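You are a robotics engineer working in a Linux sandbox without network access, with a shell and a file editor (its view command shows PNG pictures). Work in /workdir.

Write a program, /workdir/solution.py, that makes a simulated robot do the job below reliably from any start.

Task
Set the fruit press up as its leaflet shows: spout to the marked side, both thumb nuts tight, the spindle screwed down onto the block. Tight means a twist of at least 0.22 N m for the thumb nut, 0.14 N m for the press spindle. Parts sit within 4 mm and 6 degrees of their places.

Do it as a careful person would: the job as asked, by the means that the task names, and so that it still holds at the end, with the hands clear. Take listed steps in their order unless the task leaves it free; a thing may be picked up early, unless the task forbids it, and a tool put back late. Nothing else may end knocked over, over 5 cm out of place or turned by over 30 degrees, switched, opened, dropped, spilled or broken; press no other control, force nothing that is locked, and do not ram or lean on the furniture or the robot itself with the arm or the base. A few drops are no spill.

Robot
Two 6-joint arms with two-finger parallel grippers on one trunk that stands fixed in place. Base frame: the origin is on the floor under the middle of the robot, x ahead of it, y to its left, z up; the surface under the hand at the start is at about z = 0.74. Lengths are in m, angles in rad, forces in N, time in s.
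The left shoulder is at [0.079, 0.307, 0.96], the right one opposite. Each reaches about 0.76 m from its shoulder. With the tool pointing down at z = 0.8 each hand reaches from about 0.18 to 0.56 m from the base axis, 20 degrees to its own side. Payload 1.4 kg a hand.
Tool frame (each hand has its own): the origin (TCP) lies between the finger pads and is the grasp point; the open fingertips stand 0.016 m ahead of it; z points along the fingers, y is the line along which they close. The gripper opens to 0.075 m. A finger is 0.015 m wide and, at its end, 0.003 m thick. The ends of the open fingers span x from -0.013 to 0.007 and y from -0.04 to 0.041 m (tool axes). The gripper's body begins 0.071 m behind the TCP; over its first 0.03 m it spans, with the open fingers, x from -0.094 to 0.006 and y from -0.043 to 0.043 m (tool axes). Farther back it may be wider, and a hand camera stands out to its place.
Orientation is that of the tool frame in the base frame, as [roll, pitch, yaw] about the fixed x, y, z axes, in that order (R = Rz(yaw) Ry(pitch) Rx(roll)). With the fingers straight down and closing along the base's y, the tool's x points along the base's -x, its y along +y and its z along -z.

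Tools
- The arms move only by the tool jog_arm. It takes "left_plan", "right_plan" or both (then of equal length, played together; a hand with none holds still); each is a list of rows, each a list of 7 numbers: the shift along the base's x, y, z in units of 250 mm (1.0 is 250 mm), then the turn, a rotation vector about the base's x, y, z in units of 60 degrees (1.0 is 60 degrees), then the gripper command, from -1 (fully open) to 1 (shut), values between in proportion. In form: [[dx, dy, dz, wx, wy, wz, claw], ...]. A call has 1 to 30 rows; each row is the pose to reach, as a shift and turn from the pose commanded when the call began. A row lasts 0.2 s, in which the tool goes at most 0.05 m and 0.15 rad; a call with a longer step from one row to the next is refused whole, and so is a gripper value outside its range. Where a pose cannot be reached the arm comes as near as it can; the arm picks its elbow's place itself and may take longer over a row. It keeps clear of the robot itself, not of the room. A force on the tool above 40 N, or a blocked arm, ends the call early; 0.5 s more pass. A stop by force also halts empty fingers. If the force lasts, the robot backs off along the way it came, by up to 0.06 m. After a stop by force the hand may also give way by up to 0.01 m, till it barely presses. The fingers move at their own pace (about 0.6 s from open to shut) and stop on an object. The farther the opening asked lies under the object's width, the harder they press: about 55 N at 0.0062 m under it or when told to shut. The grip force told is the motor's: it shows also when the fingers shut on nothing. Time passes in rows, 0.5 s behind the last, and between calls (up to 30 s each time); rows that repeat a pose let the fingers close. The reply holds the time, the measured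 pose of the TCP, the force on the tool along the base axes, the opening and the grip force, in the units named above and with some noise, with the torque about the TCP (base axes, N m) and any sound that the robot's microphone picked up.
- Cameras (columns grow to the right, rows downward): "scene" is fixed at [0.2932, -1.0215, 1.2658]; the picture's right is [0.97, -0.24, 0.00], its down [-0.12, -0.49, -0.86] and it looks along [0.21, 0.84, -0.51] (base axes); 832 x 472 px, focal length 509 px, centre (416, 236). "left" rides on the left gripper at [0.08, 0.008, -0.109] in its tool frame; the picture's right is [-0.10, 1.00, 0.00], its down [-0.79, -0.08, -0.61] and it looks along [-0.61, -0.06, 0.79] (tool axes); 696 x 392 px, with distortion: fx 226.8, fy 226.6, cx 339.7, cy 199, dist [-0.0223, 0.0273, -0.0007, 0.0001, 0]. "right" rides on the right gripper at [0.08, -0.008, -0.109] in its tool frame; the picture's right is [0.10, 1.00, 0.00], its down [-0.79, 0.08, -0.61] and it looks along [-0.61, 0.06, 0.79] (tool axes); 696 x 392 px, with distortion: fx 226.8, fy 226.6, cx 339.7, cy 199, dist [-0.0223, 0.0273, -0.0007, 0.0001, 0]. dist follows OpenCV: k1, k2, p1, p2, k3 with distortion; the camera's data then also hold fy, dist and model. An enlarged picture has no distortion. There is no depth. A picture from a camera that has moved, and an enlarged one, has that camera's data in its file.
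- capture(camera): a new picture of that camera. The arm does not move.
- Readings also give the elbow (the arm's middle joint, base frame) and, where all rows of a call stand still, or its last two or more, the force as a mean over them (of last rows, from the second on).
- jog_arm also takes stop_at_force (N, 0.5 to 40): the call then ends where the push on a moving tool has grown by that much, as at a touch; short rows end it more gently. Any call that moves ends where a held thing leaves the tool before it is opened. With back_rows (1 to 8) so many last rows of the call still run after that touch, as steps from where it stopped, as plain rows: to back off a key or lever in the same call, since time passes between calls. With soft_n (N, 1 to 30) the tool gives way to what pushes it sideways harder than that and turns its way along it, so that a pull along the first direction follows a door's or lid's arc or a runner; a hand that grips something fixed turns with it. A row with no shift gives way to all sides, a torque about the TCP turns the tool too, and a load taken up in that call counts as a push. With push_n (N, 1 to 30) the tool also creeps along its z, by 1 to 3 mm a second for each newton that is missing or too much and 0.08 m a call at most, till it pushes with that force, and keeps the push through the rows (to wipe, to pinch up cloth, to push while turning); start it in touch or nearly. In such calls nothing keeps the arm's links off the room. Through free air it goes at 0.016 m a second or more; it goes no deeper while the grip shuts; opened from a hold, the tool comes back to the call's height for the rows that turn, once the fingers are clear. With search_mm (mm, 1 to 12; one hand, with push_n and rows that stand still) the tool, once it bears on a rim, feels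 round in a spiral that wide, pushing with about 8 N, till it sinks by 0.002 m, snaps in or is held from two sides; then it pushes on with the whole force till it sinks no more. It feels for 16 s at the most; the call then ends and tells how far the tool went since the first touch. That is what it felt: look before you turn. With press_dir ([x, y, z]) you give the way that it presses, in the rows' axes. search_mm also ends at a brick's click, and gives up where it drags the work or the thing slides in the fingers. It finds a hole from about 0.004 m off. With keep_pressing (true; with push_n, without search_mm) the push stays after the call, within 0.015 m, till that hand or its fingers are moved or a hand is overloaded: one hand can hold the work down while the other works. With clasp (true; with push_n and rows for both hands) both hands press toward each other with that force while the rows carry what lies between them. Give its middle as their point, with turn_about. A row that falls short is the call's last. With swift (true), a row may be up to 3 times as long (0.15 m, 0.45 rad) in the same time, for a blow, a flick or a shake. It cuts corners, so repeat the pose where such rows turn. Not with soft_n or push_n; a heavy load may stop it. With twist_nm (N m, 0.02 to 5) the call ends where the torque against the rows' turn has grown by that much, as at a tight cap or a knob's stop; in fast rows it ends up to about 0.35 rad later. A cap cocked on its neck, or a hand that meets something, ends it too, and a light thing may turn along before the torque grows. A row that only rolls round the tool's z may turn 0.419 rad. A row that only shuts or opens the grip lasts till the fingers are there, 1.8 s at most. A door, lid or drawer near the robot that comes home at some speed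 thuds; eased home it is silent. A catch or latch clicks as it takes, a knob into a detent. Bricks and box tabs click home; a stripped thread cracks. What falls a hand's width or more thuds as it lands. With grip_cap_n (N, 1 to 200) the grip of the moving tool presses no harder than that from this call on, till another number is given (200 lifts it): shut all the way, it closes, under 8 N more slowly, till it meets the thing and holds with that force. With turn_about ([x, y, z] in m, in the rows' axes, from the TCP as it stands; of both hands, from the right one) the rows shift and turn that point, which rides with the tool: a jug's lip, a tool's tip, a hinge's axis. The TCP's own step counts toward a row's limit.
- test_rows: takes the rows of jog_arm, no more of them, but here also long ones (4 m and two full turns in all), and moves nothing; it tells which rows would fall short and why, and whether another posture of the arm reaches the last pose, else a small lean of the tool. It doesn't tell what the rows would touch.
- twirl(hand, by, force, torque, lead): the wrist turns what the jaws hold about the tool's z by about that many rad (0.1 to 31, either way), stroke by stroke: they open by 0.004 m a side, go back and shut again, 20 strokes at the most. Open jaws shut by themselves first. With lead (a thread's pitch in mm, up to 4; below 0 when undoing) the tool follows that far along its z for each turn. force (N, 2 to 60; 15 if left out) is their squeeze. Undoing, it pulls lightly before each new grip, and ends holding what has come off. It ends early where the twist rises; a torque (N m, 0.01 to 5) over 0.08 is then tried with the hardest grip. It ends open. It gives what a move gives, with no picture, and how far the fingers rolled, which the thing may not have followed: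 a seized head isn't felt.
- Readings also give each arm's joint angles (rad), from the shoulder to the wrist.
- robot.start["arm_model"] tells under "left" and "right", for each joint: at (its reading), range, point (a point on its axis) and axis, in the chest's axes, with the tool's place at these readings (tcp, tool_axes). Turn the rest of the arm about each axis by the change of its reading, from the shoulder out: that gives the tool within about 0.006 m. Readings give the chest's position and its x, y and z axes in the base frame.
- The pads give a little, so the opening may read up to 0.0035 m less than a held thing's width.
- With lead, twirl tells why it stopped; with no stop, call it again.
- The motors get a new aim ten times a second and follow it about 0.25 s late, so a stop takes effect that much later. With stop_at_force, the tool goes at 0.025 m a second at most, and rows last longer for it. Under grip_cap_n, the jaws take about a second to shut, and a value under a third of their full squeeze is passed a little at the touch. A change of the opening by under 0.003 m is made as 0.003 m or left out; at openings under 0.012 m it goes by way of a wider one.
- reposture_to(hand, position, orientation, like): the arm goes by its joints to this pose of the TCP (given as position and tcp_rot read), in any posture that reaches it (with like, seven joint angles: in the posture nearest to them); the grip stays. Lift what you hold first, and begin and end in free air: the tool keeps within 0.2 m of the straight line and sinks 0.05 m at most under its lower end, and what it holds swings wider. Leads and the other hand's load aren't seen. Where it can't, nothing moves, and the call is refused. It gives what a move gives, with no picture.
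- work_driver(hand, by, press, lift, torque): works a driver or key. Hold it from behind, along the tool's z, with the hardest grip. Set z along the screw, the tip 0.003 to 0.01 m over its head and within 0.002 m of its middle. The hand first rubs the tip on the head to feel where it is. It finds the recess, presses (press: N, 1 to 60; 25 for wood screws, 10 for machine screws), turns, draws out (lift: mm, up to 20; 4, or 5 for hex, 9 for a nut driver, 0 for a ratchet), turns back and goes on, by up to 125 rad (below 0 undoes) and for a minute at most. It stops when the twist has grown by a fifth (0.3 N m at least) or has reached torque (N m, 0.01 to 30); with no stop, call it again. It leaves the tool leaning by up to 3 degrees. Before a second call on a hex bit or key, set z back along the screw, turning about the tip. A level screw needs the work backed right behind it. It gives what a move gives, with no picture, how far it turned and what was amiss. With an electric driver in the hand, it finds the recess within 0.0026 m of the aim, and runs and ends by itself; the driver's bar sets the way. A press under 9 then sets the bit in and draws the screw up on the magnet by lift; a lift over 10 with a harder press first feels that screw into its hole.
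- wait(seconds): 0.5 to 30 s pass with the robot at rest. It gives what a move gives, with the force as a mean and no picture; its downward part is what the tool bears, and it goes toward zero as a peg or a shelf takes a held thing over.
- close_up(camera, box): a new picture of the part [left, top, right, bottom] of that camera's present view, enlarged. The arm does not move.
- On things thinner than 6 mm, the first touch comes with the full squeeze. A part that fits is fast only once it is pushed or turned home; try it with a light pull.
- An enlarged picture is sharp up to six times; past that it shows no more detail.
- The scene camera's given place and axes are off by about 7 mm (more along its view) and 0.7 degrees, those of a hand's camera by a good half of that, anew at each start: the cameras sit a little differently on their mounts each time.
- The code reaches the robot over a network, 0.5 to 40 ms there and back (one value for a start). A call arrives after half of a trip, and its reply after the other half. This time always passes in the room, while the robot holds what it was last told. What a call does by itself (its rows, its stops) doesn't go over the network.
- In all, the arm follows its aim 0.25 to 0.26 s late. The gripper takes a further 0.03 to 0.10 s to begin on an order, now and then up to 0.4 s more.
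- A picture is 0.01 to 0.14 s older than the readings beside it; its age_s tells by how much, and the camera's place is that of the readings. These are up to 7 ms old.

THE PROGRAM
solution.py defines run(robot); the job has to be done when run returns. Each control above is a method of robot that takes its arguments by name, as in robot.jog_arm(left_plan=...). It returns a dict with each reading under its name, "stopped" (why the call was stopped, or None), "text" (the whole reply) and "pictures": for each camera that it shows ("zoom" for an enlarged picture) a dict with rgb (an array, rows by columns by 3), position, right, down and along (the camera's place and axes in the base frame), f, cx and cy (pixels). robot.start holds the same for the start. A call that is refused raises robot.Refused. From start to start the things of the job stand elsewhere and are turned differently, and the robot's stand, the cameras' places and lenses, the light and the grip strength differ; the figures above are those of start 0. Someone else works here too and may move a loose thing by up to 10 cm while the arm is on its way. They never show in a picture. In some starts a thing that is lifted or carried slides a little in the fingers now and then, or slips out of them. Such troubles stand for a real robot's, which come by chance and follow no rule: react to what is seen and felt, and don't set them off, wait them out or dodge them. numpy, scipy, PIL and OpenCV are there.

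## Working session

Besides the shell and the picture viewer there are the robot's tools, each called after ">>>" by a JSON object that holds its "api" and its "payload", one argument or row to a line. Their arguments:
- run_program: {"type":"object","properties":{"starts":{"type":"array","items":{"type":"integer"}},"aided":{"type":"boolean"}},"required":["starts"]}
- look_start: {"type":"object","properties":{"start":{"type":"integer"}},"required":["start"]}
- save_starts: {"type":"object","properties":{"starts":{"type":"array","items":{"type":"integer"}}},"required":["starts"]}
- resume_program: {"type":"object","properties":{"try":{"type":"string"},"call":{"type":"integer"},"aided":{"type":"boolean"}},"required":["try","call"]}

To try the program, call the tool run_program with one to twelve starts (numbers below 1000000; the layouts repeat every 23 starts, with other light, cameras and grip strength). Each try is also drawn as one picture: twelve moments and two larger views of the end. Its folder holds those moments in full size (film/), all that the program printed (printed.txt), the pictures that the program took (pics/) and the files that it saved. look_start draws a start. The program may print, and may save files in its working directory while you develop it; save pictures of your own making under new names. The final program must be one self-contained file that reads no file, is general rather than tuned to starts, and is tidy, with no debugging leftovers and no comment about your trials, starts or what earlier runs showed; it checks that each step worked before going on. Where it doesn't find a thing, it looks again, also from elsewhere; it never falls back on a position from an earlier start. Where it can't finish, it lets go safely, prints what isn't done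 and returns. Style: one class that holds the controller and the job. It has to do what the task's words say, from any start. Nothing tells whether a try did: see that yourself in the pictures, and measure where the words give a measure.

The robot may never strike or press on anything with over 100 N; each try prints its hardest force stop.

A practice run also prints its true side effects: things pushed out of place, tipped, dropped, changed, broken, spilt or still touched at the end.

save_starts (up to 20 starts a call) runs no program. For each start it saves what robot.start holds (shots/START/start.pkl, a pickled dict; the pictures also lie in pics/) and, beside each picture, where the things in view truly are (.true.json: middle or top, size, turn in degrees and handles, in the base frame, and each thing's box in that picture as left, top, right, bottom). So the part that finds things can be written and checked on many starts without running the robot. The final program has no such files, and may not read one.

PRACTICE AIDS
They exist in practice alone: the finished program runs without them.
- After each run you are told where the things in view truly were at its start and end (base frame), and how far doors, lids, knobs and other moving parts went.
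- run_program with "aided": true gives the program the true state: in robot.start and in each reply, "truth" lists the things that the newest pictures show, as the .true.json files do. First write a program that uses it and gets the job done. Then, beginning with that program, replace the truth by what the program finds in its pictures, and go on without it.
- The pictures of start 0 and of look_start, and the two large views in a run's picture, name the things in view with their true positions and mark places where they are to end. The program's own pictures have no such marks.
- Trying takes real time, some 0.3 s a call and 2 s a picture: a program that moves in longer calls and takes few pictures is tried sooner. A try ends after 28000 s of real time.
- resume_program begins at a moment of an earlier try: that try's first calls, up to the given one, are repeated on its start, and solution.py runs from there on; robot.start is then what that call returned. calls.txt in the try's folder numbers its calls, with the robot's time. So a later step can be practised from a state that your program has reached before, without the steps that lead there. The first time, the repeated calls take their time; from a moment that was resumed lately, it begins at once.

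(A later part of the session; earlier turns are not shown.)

```bash
cd /workdir; cat src/h_find.py src/i_move.py
```

```text
    # Finding.

    def spots(self, hand, picture, name):
        """Points over the table at which a picture shows a patch of a thing's colour."""
        tone, anchor, size, _ = LOOKS[name]
        eye, ground = picture["pose"][:3, 3], apply(self.bench, TABLE_MAP.reshape(-1, 3))
        for support, top in (("frame", BASE_TOP), ("rest", 0.0414)):
            if support in self.places and support != name:
                ground[distance(SHAPES[support], apply(inv(self.places[support]), ground) + [0, 0, 0.01]) < 0, 2] += top
        points = ground + [0, 0, apply(RESTING[name][0], anchor)[0, 2]]
        behind = eye + (points - eye) * ((ground[:, 2:] + 0.007 - eye[2]) / (points[:, 2:] - eye[2]))
        pixels = project(picture, points)
        seen = in_view(picture, pixels)
        seen[seen] = ~blocked(self.screens(hand, name), eye, behind[seen], 0.005)
        if seen.sum() < 300:
            return []
        colours = sample(picture["features"], pixels.reshape(*TABLE_MAP.shape[:2], 2))
        seen, points = seen.reshape(colours.shape[:2]), points.reshape(colours.shape)
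        return [points[cell] for cell in patches(colours - np.median(colours[seen], 0), seen, tone, size / CELL)]

    def fits_in(self, name, pose, *without):
        """Whether a thing could stand at a pose: not inside another and, the leaflet, facing the press from behind."""
        local = inv(self.bench) @ pose
        if name == "leaflet" and (abs(yaw_of(local)) > 0.6 or norm(local[:2, 3] - (0, 0.2)) > 0.24):
            return False
        return clearance([(SHAPES[name], pose)], self.things(name, *without), 0) > -0.009

    def claim(self, name, pose, score):
        """Takes a thing to stand at a pose, unless a better match is in the way. Worse ones in the way are dropped."""
        rivals = [other for other in self.scores if other in self.places and other != name]
        worse = [other for other in rivals if self.scores[other] < score]
        if self.fits_in(name, pose, *worse):
            self.places[name], self.scores[name] = pose, score
            for other in worse:
                if not self.fits_in(other, self.places[other]):
                    del self.places[other]
                    self.scores[other] = LIKELY

    def scan(self, hand, names):
        """Looks for things in all that a hand's camera sees from where it is."""
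        overview = self.picture(hand)
        for name in names:
            form, reach, bodies = SHAPES[name], 0.015 + 1.3 * LOOKS[name][2], self.screens(hand, name)
            for point in self.spots(hand, overview, name)[:3]:
                picture = self.picture(hand, point, 1.2 * form["radius"] + reach)
                doubt = spread(reach, 0.005, 0.05 if name == "spindle" else 0.01, 0.2)
                fits = [recognise(picture, form, standing(name, point, rest), doubt, bodies, reach)
                        for rest in RESTING[name][:None if name in self.lost else 1]]
                pose, _, score = max(fits, key=lambda fit: fit[2])
                share = shown(picture, form, pose, bodies)
                self.note("scan", hand, name, point, pose, score, share)
                if score > self.scores[name] and share > (0.45 if score > 0.85 else 0.55):
                    self.claim(name, pose, score)
                if self.scores[name] > SURE:
                    break

    def spot_frame(self, hand):
        """Looks for the frame with a camera that may point well off its readings. Tells whether it was seen."""
        for point in self.spots(hand, self.picture(hand), "frame")[:2]:
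            picture = self.picture(hand, point + [0, 0, 0.05], 0.2)
            eye = picture["pose"][:3, 3]
            guesses = []
            for error in np.linspace(-0.2, 0.2, 7):
                tip = nudge(shift(*eye), np.r_[0, 0, 0, error * unit(np.cross(point - eye, (0, 0, 1)))]) @ shift(*-eye)
                ray = apply(tip, point)[0] - eye
                guesses.extend(inv(tip) @ standing("frame", eye + ray * (point - eye)[2] / min(ray[2], -0.05), EYE))
            bodies, doubt = self.screens(hand, "frame"), spread(0.05, 0.05, 0.06, 0.1)
            seen, covariance, score = recognise(picture, SHAPES["frame"], guesses, doubt, bodies, 0.06, 10)
            share = shown(picture, SHAPES["frame"], seen, bodies)
            self.note("scan", hand, "frame", point, seen, score, share)
            if score > 0.6 and share > 0.7:
                self.places.setdefault("frame", shift(*seen[:2, 3], TABLE_Z) @ turn("z", yaw_of(seen)))
                self.add_sight(hand, picture, seen, covariance)
                return True
        return False

    def lookouts(self, hands=SIDE):
        """Takes the hands from one high outlook over the table to the next."""
        for base, lift, elbow in LOOKOUTS:
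            for hand in hands:
                joints = np.array([base * SIDE[hand], lift, elbow, 1.5, 0, 0])
                if clearance(self.arm(hand, joints), self.obstacles(hand)) > 0.025 and self.travel(hand, joints):
                    yield hand

    def nearer_first(self, pose):
        return sorted(SIDE, key=lambda hand: norm((pose - shoulder(hand))[:2, 3]))

    def tour(self, poses):
        """Takes a hand's camera close to each of these places on the table."""
        for pose in poses:
            for hand in self.nearer_first(pose):
                self.park(OTHER[hand])
                if self.view(hand, "pan", shift(*pose[:2, 3], TABLE_Z)):
                    yield hand

    def inspect(self, name, lean=0.006):
        """Takes a close look at a thing, from elsewhere if need be, and forgets its place unless it is there."""
        eyes = []
        near, far = self.nearer_first(self.places[name])
        for hand in (near, near, far):
            self.park(OTHER[hand])
            if self.view(hand, name, self.places[name], eyes):
                eyes.append(self.camera(hand)[:3, 3])
                if self.look(hand, name, 0.025, lean, True) and self.fits_in(name, self.places[name]):
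                    return True
        self.lost[name] = self.places.pop(name)
        return False

    def find(self, *names):
        """Looks for things: where they were, from the outlooks, and from close by all over the table."""
        for hand in SIDE:
            self.park(hand)
        fence, self.fence = self.fence, (self.fence[0], TALLEST)
        grid = self.bench @ shift(*np.mgrid[-0.5:0.51:0.2, -0.2:0.25:0.22].reshape(2, -1))
        last = [self.lost[name] for name in names if name in self.lost]
        try:
            for viewpoints in (self.tour(last), self.lookouts(), self.tour(grid), self.lookouts()):
                missing = [name for name in names if name not in self.places]
                if not missing:
                    break
                self.scores = dict.fromkeys(missing, LIKELY)
                for hand in viewpoints:
                    self.scan(hand, [name for name in missing if self.scores[name] <= SURE])
                    if min(self.scores.values()) > SURE:
                        break
                for name in missing:
                    if name in self.places and name != "leaflet":
                        self.inspect(name)
        finally:
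            self.fence = fence

    def review(self, names):
        """Checks from above that loose things still stand where they did, and finds those that don't."""
        unseen = [name for name in names if name in self.places]
        for hand in SIDE:
            self.park(hand)
        for _, hand in zip(range(4), self.lookouts()):
            for name in list(unseen):
                form, pose, bodies = SHAPES[name], self.places[name], self.screens(hand, name)
                camera = dict(self.lenses[hand], pose=self.camera(hand))
                camera["centre"] = np.array([camera["cx"], camera["cy"]])
                if shown(camera, form, pose, bodies) > 0.6:
                    picture = self.close_look(hand, name, pose, 0.02)
                    score = seek(picture, form, pose, spread(0.008, 0.004, 0.01, 0.03), bodies, 0.02, 3, 0.5)[2]
                    self.note("review", hand, name, score)
                    if convincing(name, score):
                        unseen.remove(name)
            if not unseen:
                break
        for name in unseen:
            self.inspect(name)
        missing = [name for name in names if name not in self.places]
        if missing:
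            self.find(*missing)

    def find_frame(self):
        """Finds the frame and its marked side, and learns the arms' errors from it."""
        for hand in SIDE:
            self.park(hand)
        for hand in SIDE:
            for _ in self.lookouts([hand]):
                self.find_fingers(hand)
                if self.spot_frame(hand):
                    break
            else:
                raise RuntimeError("the press frame is not to be seen")
            self.park(hand)
        self.fence = (0.22, TALLEST)
        for hand in SIDE:
            self.learn_arm(hand)
        if max(self.letterings, default=1) < 0.12:
            self.places["frame"] = self.bench @ turn("z", PI)
        self.note("letters", np.round(self.letterings, 2))
    # Planning the moves of parts.

    def stance_costs(self, hand, part, poses, rise):
        """What it costs to stand at each grip of a part in each pose, to back off and to rise from there."""
        tools = poses[:, None] @ part["grips"]
        stages = np.array([tools, tools @ shift(z=-RUN_UP / 2), tools @ shift(z=-RUN_UP), shift(z=rise) @ tools])
        joints = self.joints_for(hand, stages)
        free = slack(joints).min(0)
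        level = abs(tools[..., 2, 1]) < part["roll"]
        costs = np.where((free > 0.03 * part["spare"]) & level, 0.15 / (abs(free) + 0.05), np.inf)
        index = np.nonzero(np.isfinite(costs))
        if len(index[0]):
            bodies = self.arm(hand, joints[(slice(None), *index)], part["gape"])[BARE_ARM]
            rooms = clearance(bodies, self.things(part["name"]), TABLE_Z - 0.003)
            room = np.minimum(rooms.min(0), rooms[2] - 0.006)
            costs[index] += np.where(room > 0.0025 * part["spare"], 0.005 / (abs(room) + 1e-9), np.inf)
            costs[index] += 0.3 * (1 + tools[index][:, 2, 2])
        return costs + part["penalties"] / 2

    def seat_costs(self, hand, part, seats):
        """The stance costs at a seat, for grips that also leave a straight way between it and free air."""
        part = dict(part, spare=min(part["spare"], 0.7))
        costs = self.stance_costs(hand, part, seats, part["depth"] + HOVER)
        costs[:, part["penalties"] >= ROUGH] = np.inf
        index = np.nonzero(np.isfinite(costs))
        if len(index[0]):
            offsets = EXITS @ self.bench[:3, :3].T + [0, 0, part["depth"] + HOVER]
            poses = rigid(np.eye(3), offsets)[:, :, None] @ seats[index[0]]
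            joints = self.joints_for(hand, poses @ part["grips"][index[1]])
            bodies = self.arm(hand, joints, part["gape"])[BARE_ARM] + [(SHAPES[part["name"]], poses)]
            rooms = np.where(slack(joints) > 0.03 * part["spare"], clearance(bodies, self.things(part["name"])), 0)
            room = np.where(rooms > MARGIN, np.minimum.accumulate(rooms, axis=1), 0).max((0, 1))
            costs[index] += np.where(room > 0.006 * part["spare"], 0.004 / (abs(room) + 1e-9), np.inf)
        return costs

    def seat_of(self, name):
        """Where a part belongs: on the frame's axes, drawn halfway to the middle of the part that it sits on."""
        part, frame = PARTS[name], self.places["frame"]
        below = (inv(frame) @ self.places[part["on"]])[:2, 3]
        return frame @ shift(*(below if name == "spindle" else below / 2)) @ part["at"]

    def free_spots(self, name, rest, count):
        """Those of so many random spots on the table where a part could be put down to rest in this pose."""
        x, y, spin = self.random.uniform((-0.42, -0.24, -PI), (0.42, 0.12, PI), (count, 3)).T
        spots = self.bench @ shift(x, y) @ turn("z", spin) @ rest
        above = np.array([spots, shift(z=0.08) @ spots])
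        return spots[clearance([(SHAPES[name], above)], self.things(name), 0).min(0) > 0.03]

    def in_hand(self, hand):
        """How the held part is handled: by the one grip that it has, with less to spare."""
        name, pose = self.held[hand]
        return dict(PARTS[name], grips=inv(pose)[None], penalties=np.zeros(1), spare=0.2)

    def choose_grip(self, name, spare):
        """The hand and tool pose to take a part with: for its seat if that is easy, else for a stop on the table."""
        part, options = PARTS[name], []
        starts, seats = self.places[name] @ part["turns"], self.seat_of(name) @ part["seatings"]
        for hand in SIDE:
            takes = self.stance_costs(hand, dict(part, spare=spare), starts, LIFT)
            totals = takes + np.minimum(self.seat_costs(hand, part, seats).min(0), DETOUR)
            first, grip = np.unravel_index(np.argmin(totals), totals.shape)
            options.append((totals[first, grip], hand, starts[first] @ part["grips"][grip]))
        cost, hand, tool = min(options, key=lambda option: option[0])
        self.note("plan", name, (cost, hand, tool, tool, True))
        return (hand, tool) if np.isfinite(cost) else None

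    def choose_tow(self):
        """The hand and tool pose to hook the beam with, the pull, and where that will swing the beam to."""
        options = []
        for hand, length in product(SIDE, (0.04, 0.06, 0.08)):
            beam = max(self.places["beam"] @ EITHER_WAY, key=lambda way: (way - shoulder(hand))[:3, 3] @ way[:3, 1])
            pulls = rigid(np.eye(3), np.outer([0, -length / 2, -length], beam[:3, 1]))
            costs = self.stance_costs(hand, TOWING, pulls @ beam, 0.01).max(0)
            for hook in np.flatnonzero(costs < costs.min() + 2):
                x = TOWING["grips"][hook, 0, 3]
                pivot = shift(-0.08 * np.sign(x))
                swept = beam @ pivot @ turn("z", np.array([0.5, 1]) * (length - 0.01) / (pivot[0, 3] - x)) @ inv(pivot)
                room = clearance([(SHAPES["beam"], swept)], self.things("beam"), 0).min()
                cost = costs[hook] + 30 * norm((swept[-1] - shoulder(hand))[:2, 3]) - 200 * min(room, 0.02)
                options.append((cost, hand, beam @ TOWING["grips"][hook], pulls[-1], swept[-1]))
        self.note("tows", len(options), min((o[:2] for o in options), default=None))
        return min(options, key=lambda option: option[0])[1:] if options else None

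    def choose_stop(self, hand):
        """The cost and the pose of the best stop on the table for a new grip. Every other trial is near the best."""
        hold = self.in_hand(hand)
        name, part, regrips = hold["name"], PARTS[hold["name"]], []
        on_side = name == "block" and hold["grips"][0, 2, 2] > -0.3
        spots = self.free_spots(name, RESTING[name][int(on_side)], 5000)
        for side in SIDE:
< truncated lines 264-279 >
...rgmin(drops)], spot
        return cost, stop

    def choose_end(self, hand):
        """Where the held part goes next, and whether that is its seat or a stop on the table."""
        hold = self.in_hand(hand)
        seats = self.seat_of(hold["name"]) @ (FINE_WAYS if len(hold["seatings"]) > 2 else hold["seatings"])
        costs = self.seat_costs(hand, hold, seats)[:, 0]
        options = [(costs.min(), seats[np.argmin(costs)], True)]
        if costs.min() > DETOUR + 1:
            options.append((*self.choose_stop(hand), False))
        cost, end, final = min(options, key=lambda option: option[0])
        if np.isinf(cost):
            raise InterruptedError(f"there is no place for the {hold['name']}")
        self.note("plan", hold["name"], (cost, hand, end @ hold["grips"][0], end, final))
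        return end, final

    # Moving parts.

    def holder(self, name):
        return next((hand for hand, load in self.held.items() if load and load[0] == name), None)

    def close_in(self, part, hand, goal):
        """Brings open jaws round a part, following the part if it stands a little off. Gives the tool's pose."""
        name = part["name"]
        self.park(OTHER[hand])
        self.worker, self.gape[hand] = hand, part["gape"]
        if not self.travel(hand, self.joints_for(hand, goal @ shift(z=-RUN_UP))):
            raise InterruptedError(f"no way to the {name}")
        for back in (0.025, 0):
            before = self.places[name]
            found = self.look(hand, name)
            spin = 0 if len(part["turns"]) > 2 else gap(before, self.places[name])[5]
            if not found or abs(spin) > 0.25:
                raise InterruptedError(f"the {name} is not where it was")
            goal = shift(*self.places[name][:3, 3]) @ turn("z", spin) @ shift(*-before[:3, 3]) @ goal
            self.glide(hand, goal @ shift(z=-back), 0.3)
        self.settle(hand, goal)
        return goal

    def tow(self, hand, goal, pull, end):
        """Hooks the shut fingers behind the beam and draws it nearer."""
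        goal = self.close_in(TOWING, hand, goal)
        self.note("towing", self.tool(hand)[:3, 3])
        for step in blend(goal, pull @ goal, 7)[1:]:
            self.glide(hand, step, 0.2)
        self.note("towed", self.tool(hand)[:3, 3], self.reading[hand + "_contact_force"], end[:3, 3], np.degrees(yaw_of(end)))
        self.glide(hand, pull @ goal @ shift(x=-0.005, z=-RUN_UP), 0.3)
        self.jaws(hand, FULL_GAPE)
        self.lost["beam"] = end
        del self.places["beam"]

    def take(self, name):
        """Grips a part and lifts it. A beam that lies too far for that is towed nearer instead."""
        part, choice = PARTS[name], self.choose_grip(name, 1.6 if name == "beam" else 1.0)
        towing = self.choose_tow() if name == "beam" and not choice else None
        if towing:
            return self.tow(*towing)
        choice = choice or self.choose_grip(name, 0.6)
        if not choice:
            raise RuntimeError(f"no hand can reach the {name}")
        hand = choice[0]
        goal = self.close_in(part, *choice)
        width = self.jaws(hand, 0, grip_cap_n=200)
        self.note("took", hand, name, width)
        if not part["widths"].min() / 4 < width < part["widths"].max() + 0.008:
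            raise InterruptedError(f"the fingers missed the {name}")
        self.pickup = goal, self.places.pop(name)
        gripped = squeezed(name, inv(self.tool(hand)) @ self.pickup[1])
        self.held[hand], self.aims[hand] = (name, gripped), self.read_pose(hand)
        self.glide(hand, shift(z=LIFT) @ goal, 0.25)
        self.settle(hand, shift(z=LIFT) @ goal, 0.003)
        seen = self.spot_load(hand)
        if seen is not None:
            self.held[hand] = (name, inv(self.tool(hand)) @ seen)
            if (apply(self.held[hand][1] @ inv(gripped), PINCH) - PINCH)[0, 2] > 0.0045:
                self.put_back(hand)
                raise InterruptedError(f"the {name} slid toward the fingertips")

    def spot_load(self, hand):
        """Where the held part is seen to be, or None. The second look allows for its having slid and drooped."""
        name, pose = self.held[hand]
        tool, bodies = self.tool(hand), self.screens(hand, name)
        for slop, slid in ((1, 0), (2.5, 0.007)):
            guess = tool @ shift(z=slid) @ pose
            doubt = carried(slop ** 2 * spread(0.002, 0.002, 0.04, 0.04), guess[:3, 3] - apply(tool, PINCH)[0])
            picture = self.close_look(hand, name, guess)
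            seen, _, score = seek(picture, SHAPES[name], guess, doubt, bodies, 0.008 * slop, int(4 * slop ** 2))
            self.note("hold", hand, name, guess, seen, score)
            if convincing(name, score):
                return seen
        return None

    def check_hold(self, hand):
        """Looks how a part lies in the fingers. Tells whether it was made out there."""
        seen = self.spot_load(hand)
        if seen is not None:
            self.held_at(hand, seen)
        return seen is not None

    def held_at(self, hand, seen):
        """Takes over where the held part is seen to be. One that has shifted much needs a new plan."""
        name, pose = self.held[hand]
        moved = gap(self.tool(hand) @ pose, seen)
        self.held[hand] = (name, inv(self.tool(hand)) @ seen)
        if norm(moved[:3]) > 0.015 or norm(moved[3:]) > 0.3:
            raise InterruptedError(f"the {name} has shifted in the fingers")

    def tool_for(self, hand, pose):
        """The tool pose that brings the held part to a pose."""
        return pose @ inv(self.held[hand][1])

    def let_go(self, hand):
        name, pose = self.held[hand]
        self.relax(hand)
        tool = self.tool(hand)
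        self.places[name], self.held[hand] = tool @ pose, None
        self.jaws(hand, PARTS[name]["gape"])
        self.glide(hand, tool @ shift(z=-RUN_UP), 0.3)

    def put_down(self, hand, spot):
        name = self.held[hand][0]
        if not self.travel(hand, self.joints_for(hand, self.tool_for(hand, shift(z=LIFT) @ spot))):
            raise InterruptedError(f"no way to put the {name} down")
        self.check_hold(hand)
        self.glide(hand, self.tool_for(hand, shift(z=0.01) @ spot), 0.2)
        self.glide(hand, self.tool_for(hand, shift(z=-0.003) @ spot), 0.15)
        self.let_go(hand)
        self.places[name] = spot
        if not self.look(hand, name):
            raise InterruptedError(f"the {name} is not where it was put")

    def put_back(self, hand):
        """Lets a part go where it was taken, however it hangs in the fingers by now."""
        name, (tool, place) = self.held[hand][0], self.pickup
        if not self.travel(hand, self.joints_for(hand, shift(z=LIFT) @ tool)):
            raise InterruptedError(f"no way to put the {name} back")
        self.glide(hand, shift(z=0.003) @ tool, 0.15)
        self.let_go(hand)
        self.places[name] = place

    def watchers(self, hand, name, pose, eyes, beside=()):
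        """Yields the working hand, and the other one both where it last looked from and at a new side."""
        watcher = OTHER[hand]
        yield from [hand, watcher] if eyes else [hand]
        if self.view(watcher, name, pose, [self.camera(hand)[:3, 3]] + eyes[-1:], beside, with_frame=True):
            eyes.append(self.camera(watcher)[:3, 3])
            yield watcher

    def line_up(self, hand, goal, eyes, beside):
        """Brings the held part to a pose at the frame, under the eyes of both cameras."""
        name = self.held[hand][0]
        for _ in range(4):
            first = not eyes
            seen = self.gauge(name, self.tool(hand) @ self.held[hand][1], self.watchers(hand, name, goal, eyes, beside),
                              spread(0.003, 0.003, 0.04, 0.04))
            if seen is None:
                raise InterruptedError(f"the {name} can't be made out in the hand")
            self.held_at(hand, seen)
            miss = gap(seen, goal)
            self.note("miss", name, miss)
            if norm(miss[:2]) > 0.001 or abs(miss[2]) > 0.003 or norm(miss[3:]) > 0.02:
                self.settle(hand, self.tool_for(hand, goal), 0.0005)
            if norm(miss[:2]) < 0.002 and abs(miss[2]) < 0.005 and not first:
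                return

    def lower(self, hand, seat, start):
        """Lowers the held part into its seat, and tries round about if it catches. Tells whether it sank."""
        def height():
            return (inv(seat) @ self.tool(hand) @ self.held[hand][1])[2, 3]

        def lead():
            return self.read_pose(hand)[2, 3] - self.aims[hand][2, 3]

        free, down = lead(), -0.003 if self.held[hand][0] in THREADS else 0.0012
        for attempt, radius in enumerate([0, *np.linspace(0.0018, 0.003, 7)]):
            aim = seat @ shift(radius * np.cos(2.4 * attempt), radius * np.sin(2.4 * attempt))
            if attempt:
                start = height() + 0.003
                self.relax(hand)
                self.settle(hand, self.tool_for(hand, shift(z=start) @ aim), 0.001)
            levels = np.r_[start - 0.003, start - 0.006, np.arange(start - 0.009, 0, -0.007), -0.001, -0.003, -0.003]
            for level in levels:
                self.glide(hand, self.tool_for(hand, shift(z=max(level, -0.003)) @ aim), 0.15)
                self.note("miss", self.held[hand][0], gap(self.tool(hand) @ self.held[hand][1], seat))
                if height() < down or lead() > free + 0.01 and height() > level + 0.0035:
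                    break
            if height() < 0.0035:
                return True
            self.note("caught", height(), lead() - free)
        return False

    def insert(self, hand, seat):
        """Lines the held part up over its seat, lowers it in, lets go and checks where it sits."""
        name = self.held[hand][0]
        depth, eyes = PARTS[name]["depth"], []
        above, below = self.joints_for(hand, self.tool_for(hand, shift(z=[depth + HOVER, 0]) @ seat))
        path = self.arm(hand, above)[BARE_ARM] + self.arm(hand, below)[BARE_ARM]
        if not self.travel(hand, above):
            raise InterruptedError(f"no way to the seat of the {name}")
        self.check_hold(hand)
        self.line_up(hand, shift(z=depth + 0.004) @ seat, eyes, path)
        if not self.lower(hand, seat, depth + 0.004):
            self.relax(hand)
            self.settle(hand, self.tool_for(hand, shift(z=depth + HOVER) @ seat), 0.002)
            raise InterruptedError(f"the {name} doesn't go in")
        if name not in ("beam", "spindle"):
            self.line_up(hand, seat if name in THREADS else shift(z=0.001) @ seat, eyes, path)
        self.note("miss", name, gap(self.tool(hand) @ self.held[hand][1], seat))
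        self.let_go(hand)
        hands = self.watchers(hand, name, seat, eyes)
        seen = self.gauge(name, self.places[name], hands, spread(0.003, 0.003, 0.03, 0.04))
        self.note("seated", name, seen, seat)
        if seen is None:
            raise InterruptedError(f"the {name} is not in its seat")
        self.places[name] = seen

    def seated(self, name):
        """Whether a part was seen in its seat. A thread centres its part by itself, so there the eye may be laxer."""
        if name not in self.places:
            return False
        pose = inv(self.places["frame"] @ PARTS[name]["at"]) @ self.places[name]
        ways = len(PARTS[name]["seatings"])
        askew = abs(wrap(yaw_of(pose), 2 * PI / ways)) if ways < 3 else 0
        play = 0.008 if name in THREADS else 0.0032
        return norm(pose[:2, 3]) < play and pose[2, 3] < 0.005 and max(lean_of(pose), askew) < 0.075

    def square(self, name):
        """Takes a seated part to be level and at its seat's height, which is surer than any picture."""
        pose = self.places[name]
        self.places[name] = shift(*pose[:2, 3], self.seat_of(name)[2, 3]) @ turn("z", yaw_of(pose))

    def back_off(self, hand):
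        """Opens an empty hand and draws it back from whatever it is at."""
        self.relax(hand)
        self.jaws(hand, min(max(self.gape[hand], self.reading[hand + "_grip_width"] + 0.02), FULL_GAPE))
        ways = shift(z=0.01) @ self.tool(hand) @ shift(z=-np.linspace(0.01, RUN_UP, 5))
        ways = ways[slack(self.joints_for(hand, ways)) > 0.04]
        if len(ways):
            self.glide(hand, ways[-1], 0.3)

    def set_aside(self, hand):
        """Puts a held part on a free spot of the table, or else back."""
        hold = self.in_hand(hand)
        spots = np.vstack([self.free_spots(hold["name"], rest, 300) for rest in RESTING[hold["name"]]])
        ways = np.vstack(spots[:, None] @ hold["turns"])
        costs = self.stance_costs(hand, hold, ways, LIFT)
        self.put_down(hand, ways[np.argmin(costs)]) if np.isfinite(costs.min()) else self.put_back(hand)

    def recover(self, name, mishaps):
        """Gets the hands free after a mishap and finds the part again, unless it is still well held."""
        hand = self.holder(name)
        if hand:
            self.relax(hand)
            if not self.check_hold(hand) and self.reading[hand + "_grip_width"] < 0.0015:
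                return self.lose(hand)
            if mishaps % 3 == 0:
                self.set_aside(hand)
            return
        if self.worker:
            self.back_off(self.worker)
        seat = self.seat_of(name)
        if name in self.lost and name not in self.places and norm((self.lost[name] - seat)[:2, 3]) < 0.015:
            self.places[name] = shift(*seat[:3, 3]) @ turn("z", yaw_of(self.lost[name]))
        if name in self.places and not self.inspect(name) and norm((self.lost[name] - seat)[:2, 3]) < 0.015:
            self.places[name] = self.lost[name]
            self.inspect(name, 0.15)

    def install(self, name):
        """Brings a part to its seat, by way of the table where the first grip doesn't suit, and tightens it."""
        mishaps = recovered = 0
        for _ in range(40):
            try:
                if recovered < mishaps:
                    recovered = mishaps
                    self.recover(name, mishaps)
                if not self.holder(name) and name not in self.places:
                    self.worker = None
                    self.find(name)
                    if name not in self.places:
                        raise RuntimeError(f"the {name} is not to be found")
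                if self.seated(name):
                    return self.screw(name) if name in THREADS else self.square(name)
                hand = self.holder(name)
                if hand:
                    end, final = self.choose_end(hand)
                    self.insert(hand, end) if final else self.put_down(hand, end)
                else:
                    self.take(name)
            except InterruptedError as mishap:
                print(f"Trying again: {mishap}")
                mishaps += 1
                if mishaps > 12:
                    break
        raise RuntimeError(f"the {name} didn't get to its place")
```

```bash
cd /workdir; sed -n 88,112p src/i_move.py; cat src/k_screw.py src/m_job.py src/g_sight.py
```

```text
        on_side = name == "block" and hold["grips"][0, 2, 2] > -0.3
        spots = self.free_spots(name, RESTING[name][int(on_side)], 5000)
        for side in SIDE:
            puts = np.minimum(self.seat_costs(side, part, self.seat_of(name) @ part["seatings"]).min(0), 3 * DETOUR)
            good = np.argsort(puts)[:60]
            regrips.append((side, dict(part, grips=part["grips"][good], penalties=part["penalties"][good]), puts[good]))
        cost, stop, centre = np.inf, None, None
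        for trial in range(min(len(spots), 600)):
            if trial > 160 and cost < DETOUR + 2:
                break
            near = trial % 2 and trial > 60 and stop is not None
            index = np.argmin(norm(gap(centre, spots) * [1, 1, 0, 0, 0, 0.1], axis=1)) if near else 0
            spot, spots = spots[index], np.delete(spots, index, 0)
            ways = spot @ part["turns"]
            drops = self.stance_costs(hand, hold, ways, LIFT)[:, 0] + 1
            if drops.min() + 1 < cost:
                again = min((self.stance_costs(side, some, ways, LIFT) + puts).min() for side, some, puts in regrips)
                if drops.min() + again < cost:
                    cost, stop, centre = drops.min() + again, ways[np.argmin(drops)], spot
        return cost, stop

    def choose_end(self, hand):
        """Where the held part goes next, and whether that is its seat or a stop on the table."""
        hold = self.in_hand(hand)
        seats = self.seat_of(hold["name"]) @ (FINE_WAYS if len(hold["seatings"]) > 2 else hold["seatings"])
    # Screwing.

    def sweep(self, name):
        """The hand, tilt and range of headings for strokes about a part's upright axis."""
        thread, step = THREADS[name], np.radians(5)
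        headings = np.arange(-36, 36) * step
        points = apply(self.seat_of(name), [(0, 0, thread["grip"]), (0, 0, thread["grip"] - thread["travel"])])
        tools = np.array([turning_grip(name, point, headings[:, None], TILTS) for point in points])
        options = []
        for hand in SIDE:
            joints = self.joints_for(hand, np.array([*tools, tools[0] @ shift(z=-0.03)]))
            free = slack(joints).min(0)
            costs = np.where(free > 0.03, 0.15 / (abs(free) + 0.05) + 0.5 * (1 - np.cos(TILTS)), np.inf)
            index = np.nonzero(np.isfinite(costs))
            if len(index[0]):
                bodies = self.arm(hand, joints[(slice(None), *index)], thread["gape"])
                room = clearance(bodies, self.things(name)).min(0)
                costs[index] += np.where(room > 0, 0.003 / (abs(room) + 0.001), np.inf)
            for span in thread["spans"]:
                worst = np.max([np.roll(costs, -count, 0) for count in range(span + 1)], 0)
                last, tilt = np.unravel_index(np.argmin(worst), worst.shape)
                options.append((worst[last, tilt] + 25 / span, hand, TILTS[tilt], headings[last], span * step))
        if np.isinf(min(options)[0]):
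            raise RuntimeError(f"no hand can turn the {name}")
        self.note("sweep", name, min(options))
        return min(options)[1:]

    def twist(self, hand, point):
        """The torque that resists a clockwise turn about the upright axis through a point."""
        lever = self.tool(hand)[:3, 3] - point
        return self.reading[hand + "_moment"][2] + np.cross(lever, self.reading[hand + "_contact_force"])[2]

    def swing(self, hand, name, point, tilt, heading, sink=0.0, **options):
        """Turns the tool about the upright axis through a point to a heading, sinking on the way."""
        share = np.linspace(0, 1, 13)
        start = heading + wrap(heading_of(self.tool(hand)) - heading)
        arc = shift(z=-sink * share) @ turning_grip(name, point, start + share * (heading - start), tilt)
        arc = nudge(arc, (1 - share[:, None]) ** 3 * gap(arc[0], self.tool(hand)))
        return self.play(hand, self.paced(hand, self.joints_for(hand, arc), 0.85 if options else 1.0), **options)

    def grip_point(self, hand, name):
        """Looks at a part on its thread, and tells where on the thread's axis to pinch it."""
        found = self.look(hand, name, 0.006)
        foot = apply(self.places[name], (0, 0, 0.02))[0] - [0, 0, 0.02]
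        self.places[name] = shift(*foot) @ turn("z", yaw_of(self.places[name]))
        if not (found and self.seated(name)):
            raise InterruptedError(f"the {name} is not on its thread")
        return foot + [0, 0, THREADS[name]["grip"]]

    def cinch(self, hand, point, thread, friction):
        """Turns a gripped part on in small steps. It is tight once it stands the twist or forces the jaws apart."""
        spin, narrowest = shift(*point) @ turn("z", -thread["step"]) @ shift(*-point), FULL_GAPE
        for _ in range(thread["steps"]):
            if self.play(hand, np.tile(self.joints_for(hand, spin @ self.tool(hand)), (3, 1)), twist_nm=2):
                break
            width = self.reading[hand + "_grip_width"]
            narrowest = min(narrowest, width)
            self.note("cinch", self.twist(hand, point), heading_of(self.tool(hand)), width)
            if self.twist(hand, point) > friction + thread["twist"] or width > narrowest + 0.0012:
                return True
        return False

    def screw(self, name):
        """Turns a part down its thread, stroke by stroke, and cinches it once it resists."""
        thread = THREADS[name]
        hand, tilt, last, span = self.sweep(name)
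        self.park(OTHER[hand])
        self.worker, self.gape[hand] = hand, thread["gape"]
        point = apply(self.places[name], (0, 0, thread["grip"]))[0]
        short = turning_grip(name, point, last + span / 2, tilt) @ shift(z=-0.03)
        if not self.travel(hand, self.joints_for(hand, short)):
            raise InterruptedError(f"no way to the {name}")
        self.glide(hand, turning_grip(name, self.grip_point(hand, name), last + span / 2, tilt), 0.3)
        point = self.grip_point(hand, name)
        frictions, resists = [], False
        for _ in range(int(2 * PI * (thread["travel"] / thread["pitch"] + 2) / (span - 0.3))):
            first, end = last + span, last
            if name == "spindle":
                first, end = first - (first - yaw_of(self.places[name])) % (PI / 2), last + 0.13
            self.swing(hand, name, point, tilt, first)
            point = (point + self.grip_point(hand, name)) / 2
            if name == "spindle":
                first += wrap(yaw_of(self.places[name]) - first, PI / 2)
            self.settle(hand, turning_grip(name, point, first, tilt), 0.002)
            if self.jaws(hand, 0, grip_cap_n=200 if resists else 28) < 0.015:
                raise InterruptedError(f"the fingers missed the {name}")
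            self.aims[hand] = self.read_pose(hand)
            friction = np.clip(np.median(frictions or [0.15]), 0.08, 0.3)
            tight = resists and self.cinch(hand, point, thread, friction)
            if resists:
                resists = False
            else:
                sink = thread["pitch"] * (first - end) / (2 * PI) + 0.002
                resists = self.swing(hand, name, point, tilt, end, sink, twist_nm=thread["twist"])
                frictions += [] if resists else [self.twist(hand, point)]
            angle = wrap(first - heading_of(self.tool(hand)))
            self.note("stroke", hand, name, angle, resists, self.twist(hand, point), point[2] - thread["grip"] - TABLE_Z)
            self.jaws(hand, thread["gape"])
            sink = thread["pitch"] * angle / (2 * PI)
            point[2] -= sink
            self.places[name] = self.places[name] @ shift(z=-sink) @ turn("z", -angle)
            if tight:
                left = self.grip_point(hand, name)[2] - thread["grip"] - self.seat_of(name)[2, 3] + thread["travel"]
                self.note("tight", name, left, friction)
                self.glide(hand, self.tool(hand) @ shift(z=-RUN_UP), 0.3)
                if left > 0.004:
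                    raise InterruptedError(f"the {name} binds before it is down")
                return
        raise InterruptedError(f"the {name} doesn't get tight")
    # The job.

    def insist(self, step, *arguments):
        """Runs a step, and again if something cuts it short."""
        for _ in range(3):
            try:
                return step(*arguments)
            except InterruptedError as mishap:
                print(f"Trying again: {mishap}")
        raise RuntimeError("the arms can't move freely")

    def withdraw(self):
        """Puts down what is held, and takes both hands clear of the press."""
        for hand in SIDE:
            for step in (self.set_aside, self.let_go, self.park):
                try:
                    if self.held[hand] or step == self.park:
                        step(hand)
                except InterruptedError as mishap:
                    print(f"While withdrawing: {mishap}")

    def work(self):
        waiting = list(PARTS)
        try:
            self.insist(self.find_frame)
            self.insist(self.find, *list(LOOKS)[1:])
            self.fence = (0.5 if "leaflet" in self.places else 0.22, -1)
            for name in PARTS:
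                self.insist(self.review, waiting + ["rest"])
                self.install(name)
                waiting.remove(name)
                self.worker = None
            print("The press is set up.")
        except RuntimeError as trouble:
            print(f"Giving up: {trouble}. Not done: {', '.join(waiting)}.")
        self.withdraw()
    # Seeing.

    def picture(self, hand, point=None, radius=None):
        """A picture of a hand's camera, enlarged around a point if one is given."""
        lens, pose = self.lenses[hand], self.camera(hand)
        size = np.array(lens["rgb"].shape[1::-1])
        middle, half = size / 2, size / 2
        if point is not None:
            local = apply(inv(pose), point)[0]
            depth = max(local[2], 0.02)
            half = half * np.clip(radius * lens["f"] * norm(local) / depth ** 2 / half[1], 1 / 6, 1)
            middle = np.clip(local[:2] / depth * lens["f"] + [lens["cx"], lens["cy"]], half, size - half)
        edges = np.r_[middle - half, middle + half].round().astype(int).tolist()
        shot = self.robot.close_up(camera=hand, box=edges)["pictures"]["zoom"]
        return dict(rgb=shot["rgb"], features=features(shot["rgb"]), tensors={}, f=shot["f"], pose=pose,
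                    centre=np.array([shot["cx"], shot["cy"]]) - 0.5)

    def screens(self, hand, *without):
        """What may hide a thing from this hand's camera."""
        bodies = self.things(*without)
        for side in SIDE:
            arm = self.arm(side)
            bodies += arm[GRIPPER if side == hand else BARE_ARM]
            if self.held[side] and self.held[side][0] not in without:
                bodies += arm[LOAD]
        return bodies

    def view(self, hand, name, pose, unlike=(), beside=(), margin=0.03, with_frame=False):
        """Takes a hand's camera to where it sees a thing well, unlike the given eyes, and clear of beside."""
        form = SHAPES[name]
        point = apply(pose, form["middle"])[0]
        nearest = max(0.2, 2.2 * form["radius"])
        if with_frame:
            point, nearest = (point + 2 * apply(self.places["frame"], (0, 0, 0.09))[0]) / 3, 0.3
        low, high = (nearest, -PI, 0.4, -0.5, 0.3, -0.4), (nearest + 0.25, PI, 1.35, 0.5, 0.5, 0.4)
        far, bearing, down, roll, up, aside = self.random.uniform(low, high, (5000, 6)).T
        cameras = (shift(*point) @ turn("z", bearing) @ turn("y", PI / 2 + down) @ turn("z", PI / 2 + roll)
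                   @ shift(z=-far) @ turn("x", -up) @ turn("y", aside))
        joints = self.joints_for(hand, cameras @ inv(self.mount(hand)))
        costs = norm((joints - self.joints(hand)) * EFFORT, axis=1) + 2 * far + 0.5 * abs(down - 0.85)
        for eye in unlike:
            costs += 1.5 * np.exp(-(1 - abs(unit(cameras[:, :3, 3] - point) @ unit(eye - point))) / 0.2)
        order = np.flatnonzero(slack(joints) > 0.08)
        order = order[np.argsort(costs[order])[:240]]
        others = self.things(name) + self.arm(OTHER[hand]) + list(beside)
        arms = self.arm(hand, joints[order])
        apart = clearance(arms, self.arm(OTHER[hand]) + list(beside), 0) > 0.058
        order = order[apart & (clearance(arms, self.obstacles(hand) + [(form, pose)]) > margin)][:50]
        points = apply(pose, form["points"][::len(form["points"]) // 40])
        for index in order:
            costs[index] += 1.5 * blocked(others, cameras[index, :3, 3], points).mean()
        return any(self.travel(hand, joints[index]) for index in order[np.argsort(costs[order])[:4]])

    def find_fingers(self, hand):
        """Measures how the camera sits on its mount, from where it sees the open fingertips."""
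        picture = self.picture(hand, apply(self.tool(hand), (0, 0, 0.006))[0], 0.036)
        picture["pose"] = mount = self.mounts[hand]
        guesses = shift(*np.outer(mount[:3, 2], np.linspace(-0.009, 0.009, 7)))
        tips, _, score = max((match([picture], FINGERTIPS, guess, spread(0.004, 0.004, 0.002, 0.002), reach=0.012)
                              for guess in guesses), key=lambda fit: fit[2])
        if score > 0.62:
            self.mounts[hand] = shift(*-tips[:3, 3]) @ mount
        return score

    def sight(self, hand, slop):
        """Looks at the frame, and corrects the arms' readings by what is seen. Tells whether it was made out."""
        picture = self.picture(hand, apply(self.bench, (0, 0, 0.08))[0], 0.13 + 0.01 * slop)
        doubt = carried(slop ** 2 * spread(0.005, 0.005, 0.015, 0.015), (self.bench - picture["pose"])[:3, 3])
        bodies = self.screens(hand, "frame")
        seen, covariance, score = seek(picture, SHAPES["frame"], self.bench, doubt, bodies, 0.025 * slop, 16 * slop)
        self.note("sight", hand, score, mm(gap(self.bench, seen)))
        if score < 0.58 or shown(picture, SHAPES["frame"], seen, bodies) < 0.6:
            return False
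        self.add_sight(hand, picture, seen, covariance)
        return True

    def add_sight(self, hand, picture, seen, covariance):
        covariance = covariance + carried(spread(0.0006, 0.0006, 0.0016, 0.0016), (seen - picture["pose"])[:3, 3])
        self.sights.append((hand, self.joints(hand), inv(picture["pose"]) @ seen, inv(np.linalg.cholesky(covariance))))
        self.calibrate()
        face = apply(seen, [(-0.07, -0.08, 0.0135), (0.07, -0.08, 0.0135)])
        facing = unit(face[0] - picture["pose"][:3, 3]) @ seen[:3, 1]
        if in_view(picture, project(picture, face)).all() and facing > 0.35:
            self.letterings.append(lettering(picture, seen))

    def calibrate(self):
        """Fits both arms' errors and the frame's place to all the sights of the frame."""
        frame, count = self.places["frame"], len(ERROR_SPREAD)
        groups = {hand: [np.array(column) for column in zip(*(s[1:] for s in self.sights if s[0] == hand))]
                  for hand in SIDE}

        def unpack(values):
            errors = dict(zip(SIDE, USUAL_ERRORS + values[3:].reshape(2, count) * ERROR_SPREAD))
            return nudge(frame, np.r_[values[:2], 0, 0, 0, values[2]] * 0.1), errors

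        def misses(values):
            place, errors = unpack(values)
            result = [values]
            for hand, first in self.first_joints.items():
                drift = true_links(hand, first, errors[hand])[-1] - links(hand, first)[-1]
                result.append(drift[:3, 3] / 0.006)
                if groups[hand]:
                    joints, seen, weights = groups[hand]
                    mount = nudge(EYE, np.r_[0, 0, 0, errors[hand][18:]]) @ self.mounts[hand]
                    cameras = true_links(hand, joints, errors[hand])[-1] @ mount
                    result.append((weights @ gap(place, cameras @ seen)[..., None]).ravel())
            return np.concatenate(result)

        start = np.r_[0, 0, 0, np.ravel([(self.errors[hand] - USUAL_ERRORS) / ERROR_SPREAD for hand in SIDE])]
        fit = least_squares(misses, start, loss="soft_l1", f_scale=2.5, max_nfev=10)
        self.bench, self.errors = unpack(fit.x)
        self.places["frame"] = self.bench

    def learn_arm(self, hand):
        """Views the frame from several sides, so that the arm's errors become known."""
        eyes, count = [], 0
        for _ in range(12):
            self.view(hand, "frame", self.bench, eyes, margin=0.04)
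            eyes.append(self.camera(hand)[:3, 3])
            count += self.sight(hand, 1 if count else 2)
            if count == 5:
                return self.park(hand)
        raise RuntimeError("the press frame can't be made out")

    def close_look(self, hand, name, pose, slop=0.012):
        form = SHAPES[name]
        return self.picture(hand, apply(pose, form["middle"])[0], form["radius"] + slop)

    def look(self, hand, name, reach=0.015, lean=0.006, wholly=False):
        """Finds a part near its known place. Tells whether it is there and, wholly, whether its turn shows too."""
        guess, bodies = self.places[name], self.screens(hand, name)
        doubt = spread(0.6 * reach, 0.002 + 0.03 * lean, max(lean, 0.08 * (name == "spindle")),
                       0.3 if "nut" in name else 0.08)
        picture = self.close_look(hand, name, guess, reach)
        pose, _, score = make_out(picture, name, guess, doubt, bodies, reach, 8 + int(100 * lean))
        self.note("look", hand, name, guess, pose, score)
        if not convincing(name, score):
            return False
        if wholly and name == "block" and name in self.lost:
            pose = by_face(picture, pose)
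        if pose is None:
            return False
        self.places[name] = pose
        return not (wholly and name == "pan" and by_spout(picture, pose, bodies) is None)

    def bearing(self, hand):
        """The move from a camera's reckoned place to where the frame shows it to be, with its covariance."""
        frame = self.places["frame"]
        picture = self.picture(hand, apply(frame, (0, 0, 0.095))[0], 0.135)
        doubt = carried(spread(0.003, 0.003, 0.006, 0.006), frame[:3, 3] - picture["pose"][:3, 3])
        bodies = self.screens(hand, "frame")
        seen, covariance, score = seek(picture, SHAPES["frame"], frame, doubt, bodies, 0.008, 3, 0.6)
        self.note("bearing", hand, "frame", frame, seen, score)
        return (frame @ inv(seen), covariance) if score > 0.45 else (EYE, doubt)

    def gauge(self, name, guess, hands, doubt):
        """Measures a part's pose against the frame, with the cameras of these hands. None if it isn't seen."""
        information, pull, scores = inv(doubt), np.zeros(6), []
        for hand in hands:
            fix, blur = self.bearing(hand)
            picture = self.close_look(hand, name, inv(fix) @ guess)
            picture["pose"] = fix @ picture["pose"]
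            pose, covariance, score = make_out(picture, name, guess, 2 * doubt, self.screens(hand, name), 0.01, 4, 0.6)
            self.note("gauge", hand, name, guess, pose, score)
            if score > 0.45:
                ray = np.r_[pose[:3, 3] - picture["pose"][:3, 3], 0, 0, 0]
                weight = inv(covariance + carried(blur, pose[:3, 3] - self.places["frame"][:3, 3])
                             + np.outer(ray, ray) * 0.012 ** 2 + spread(0.0003, 0.0003, 0.003, 0.003))
                information, pull = information + weight, pull + weight @ gap(guess, pose)
                scores.append(score)
        return nudge(guess, np.linalg.solve(information, pull)) if scores else None

    def note(self, *items):
        pass
```

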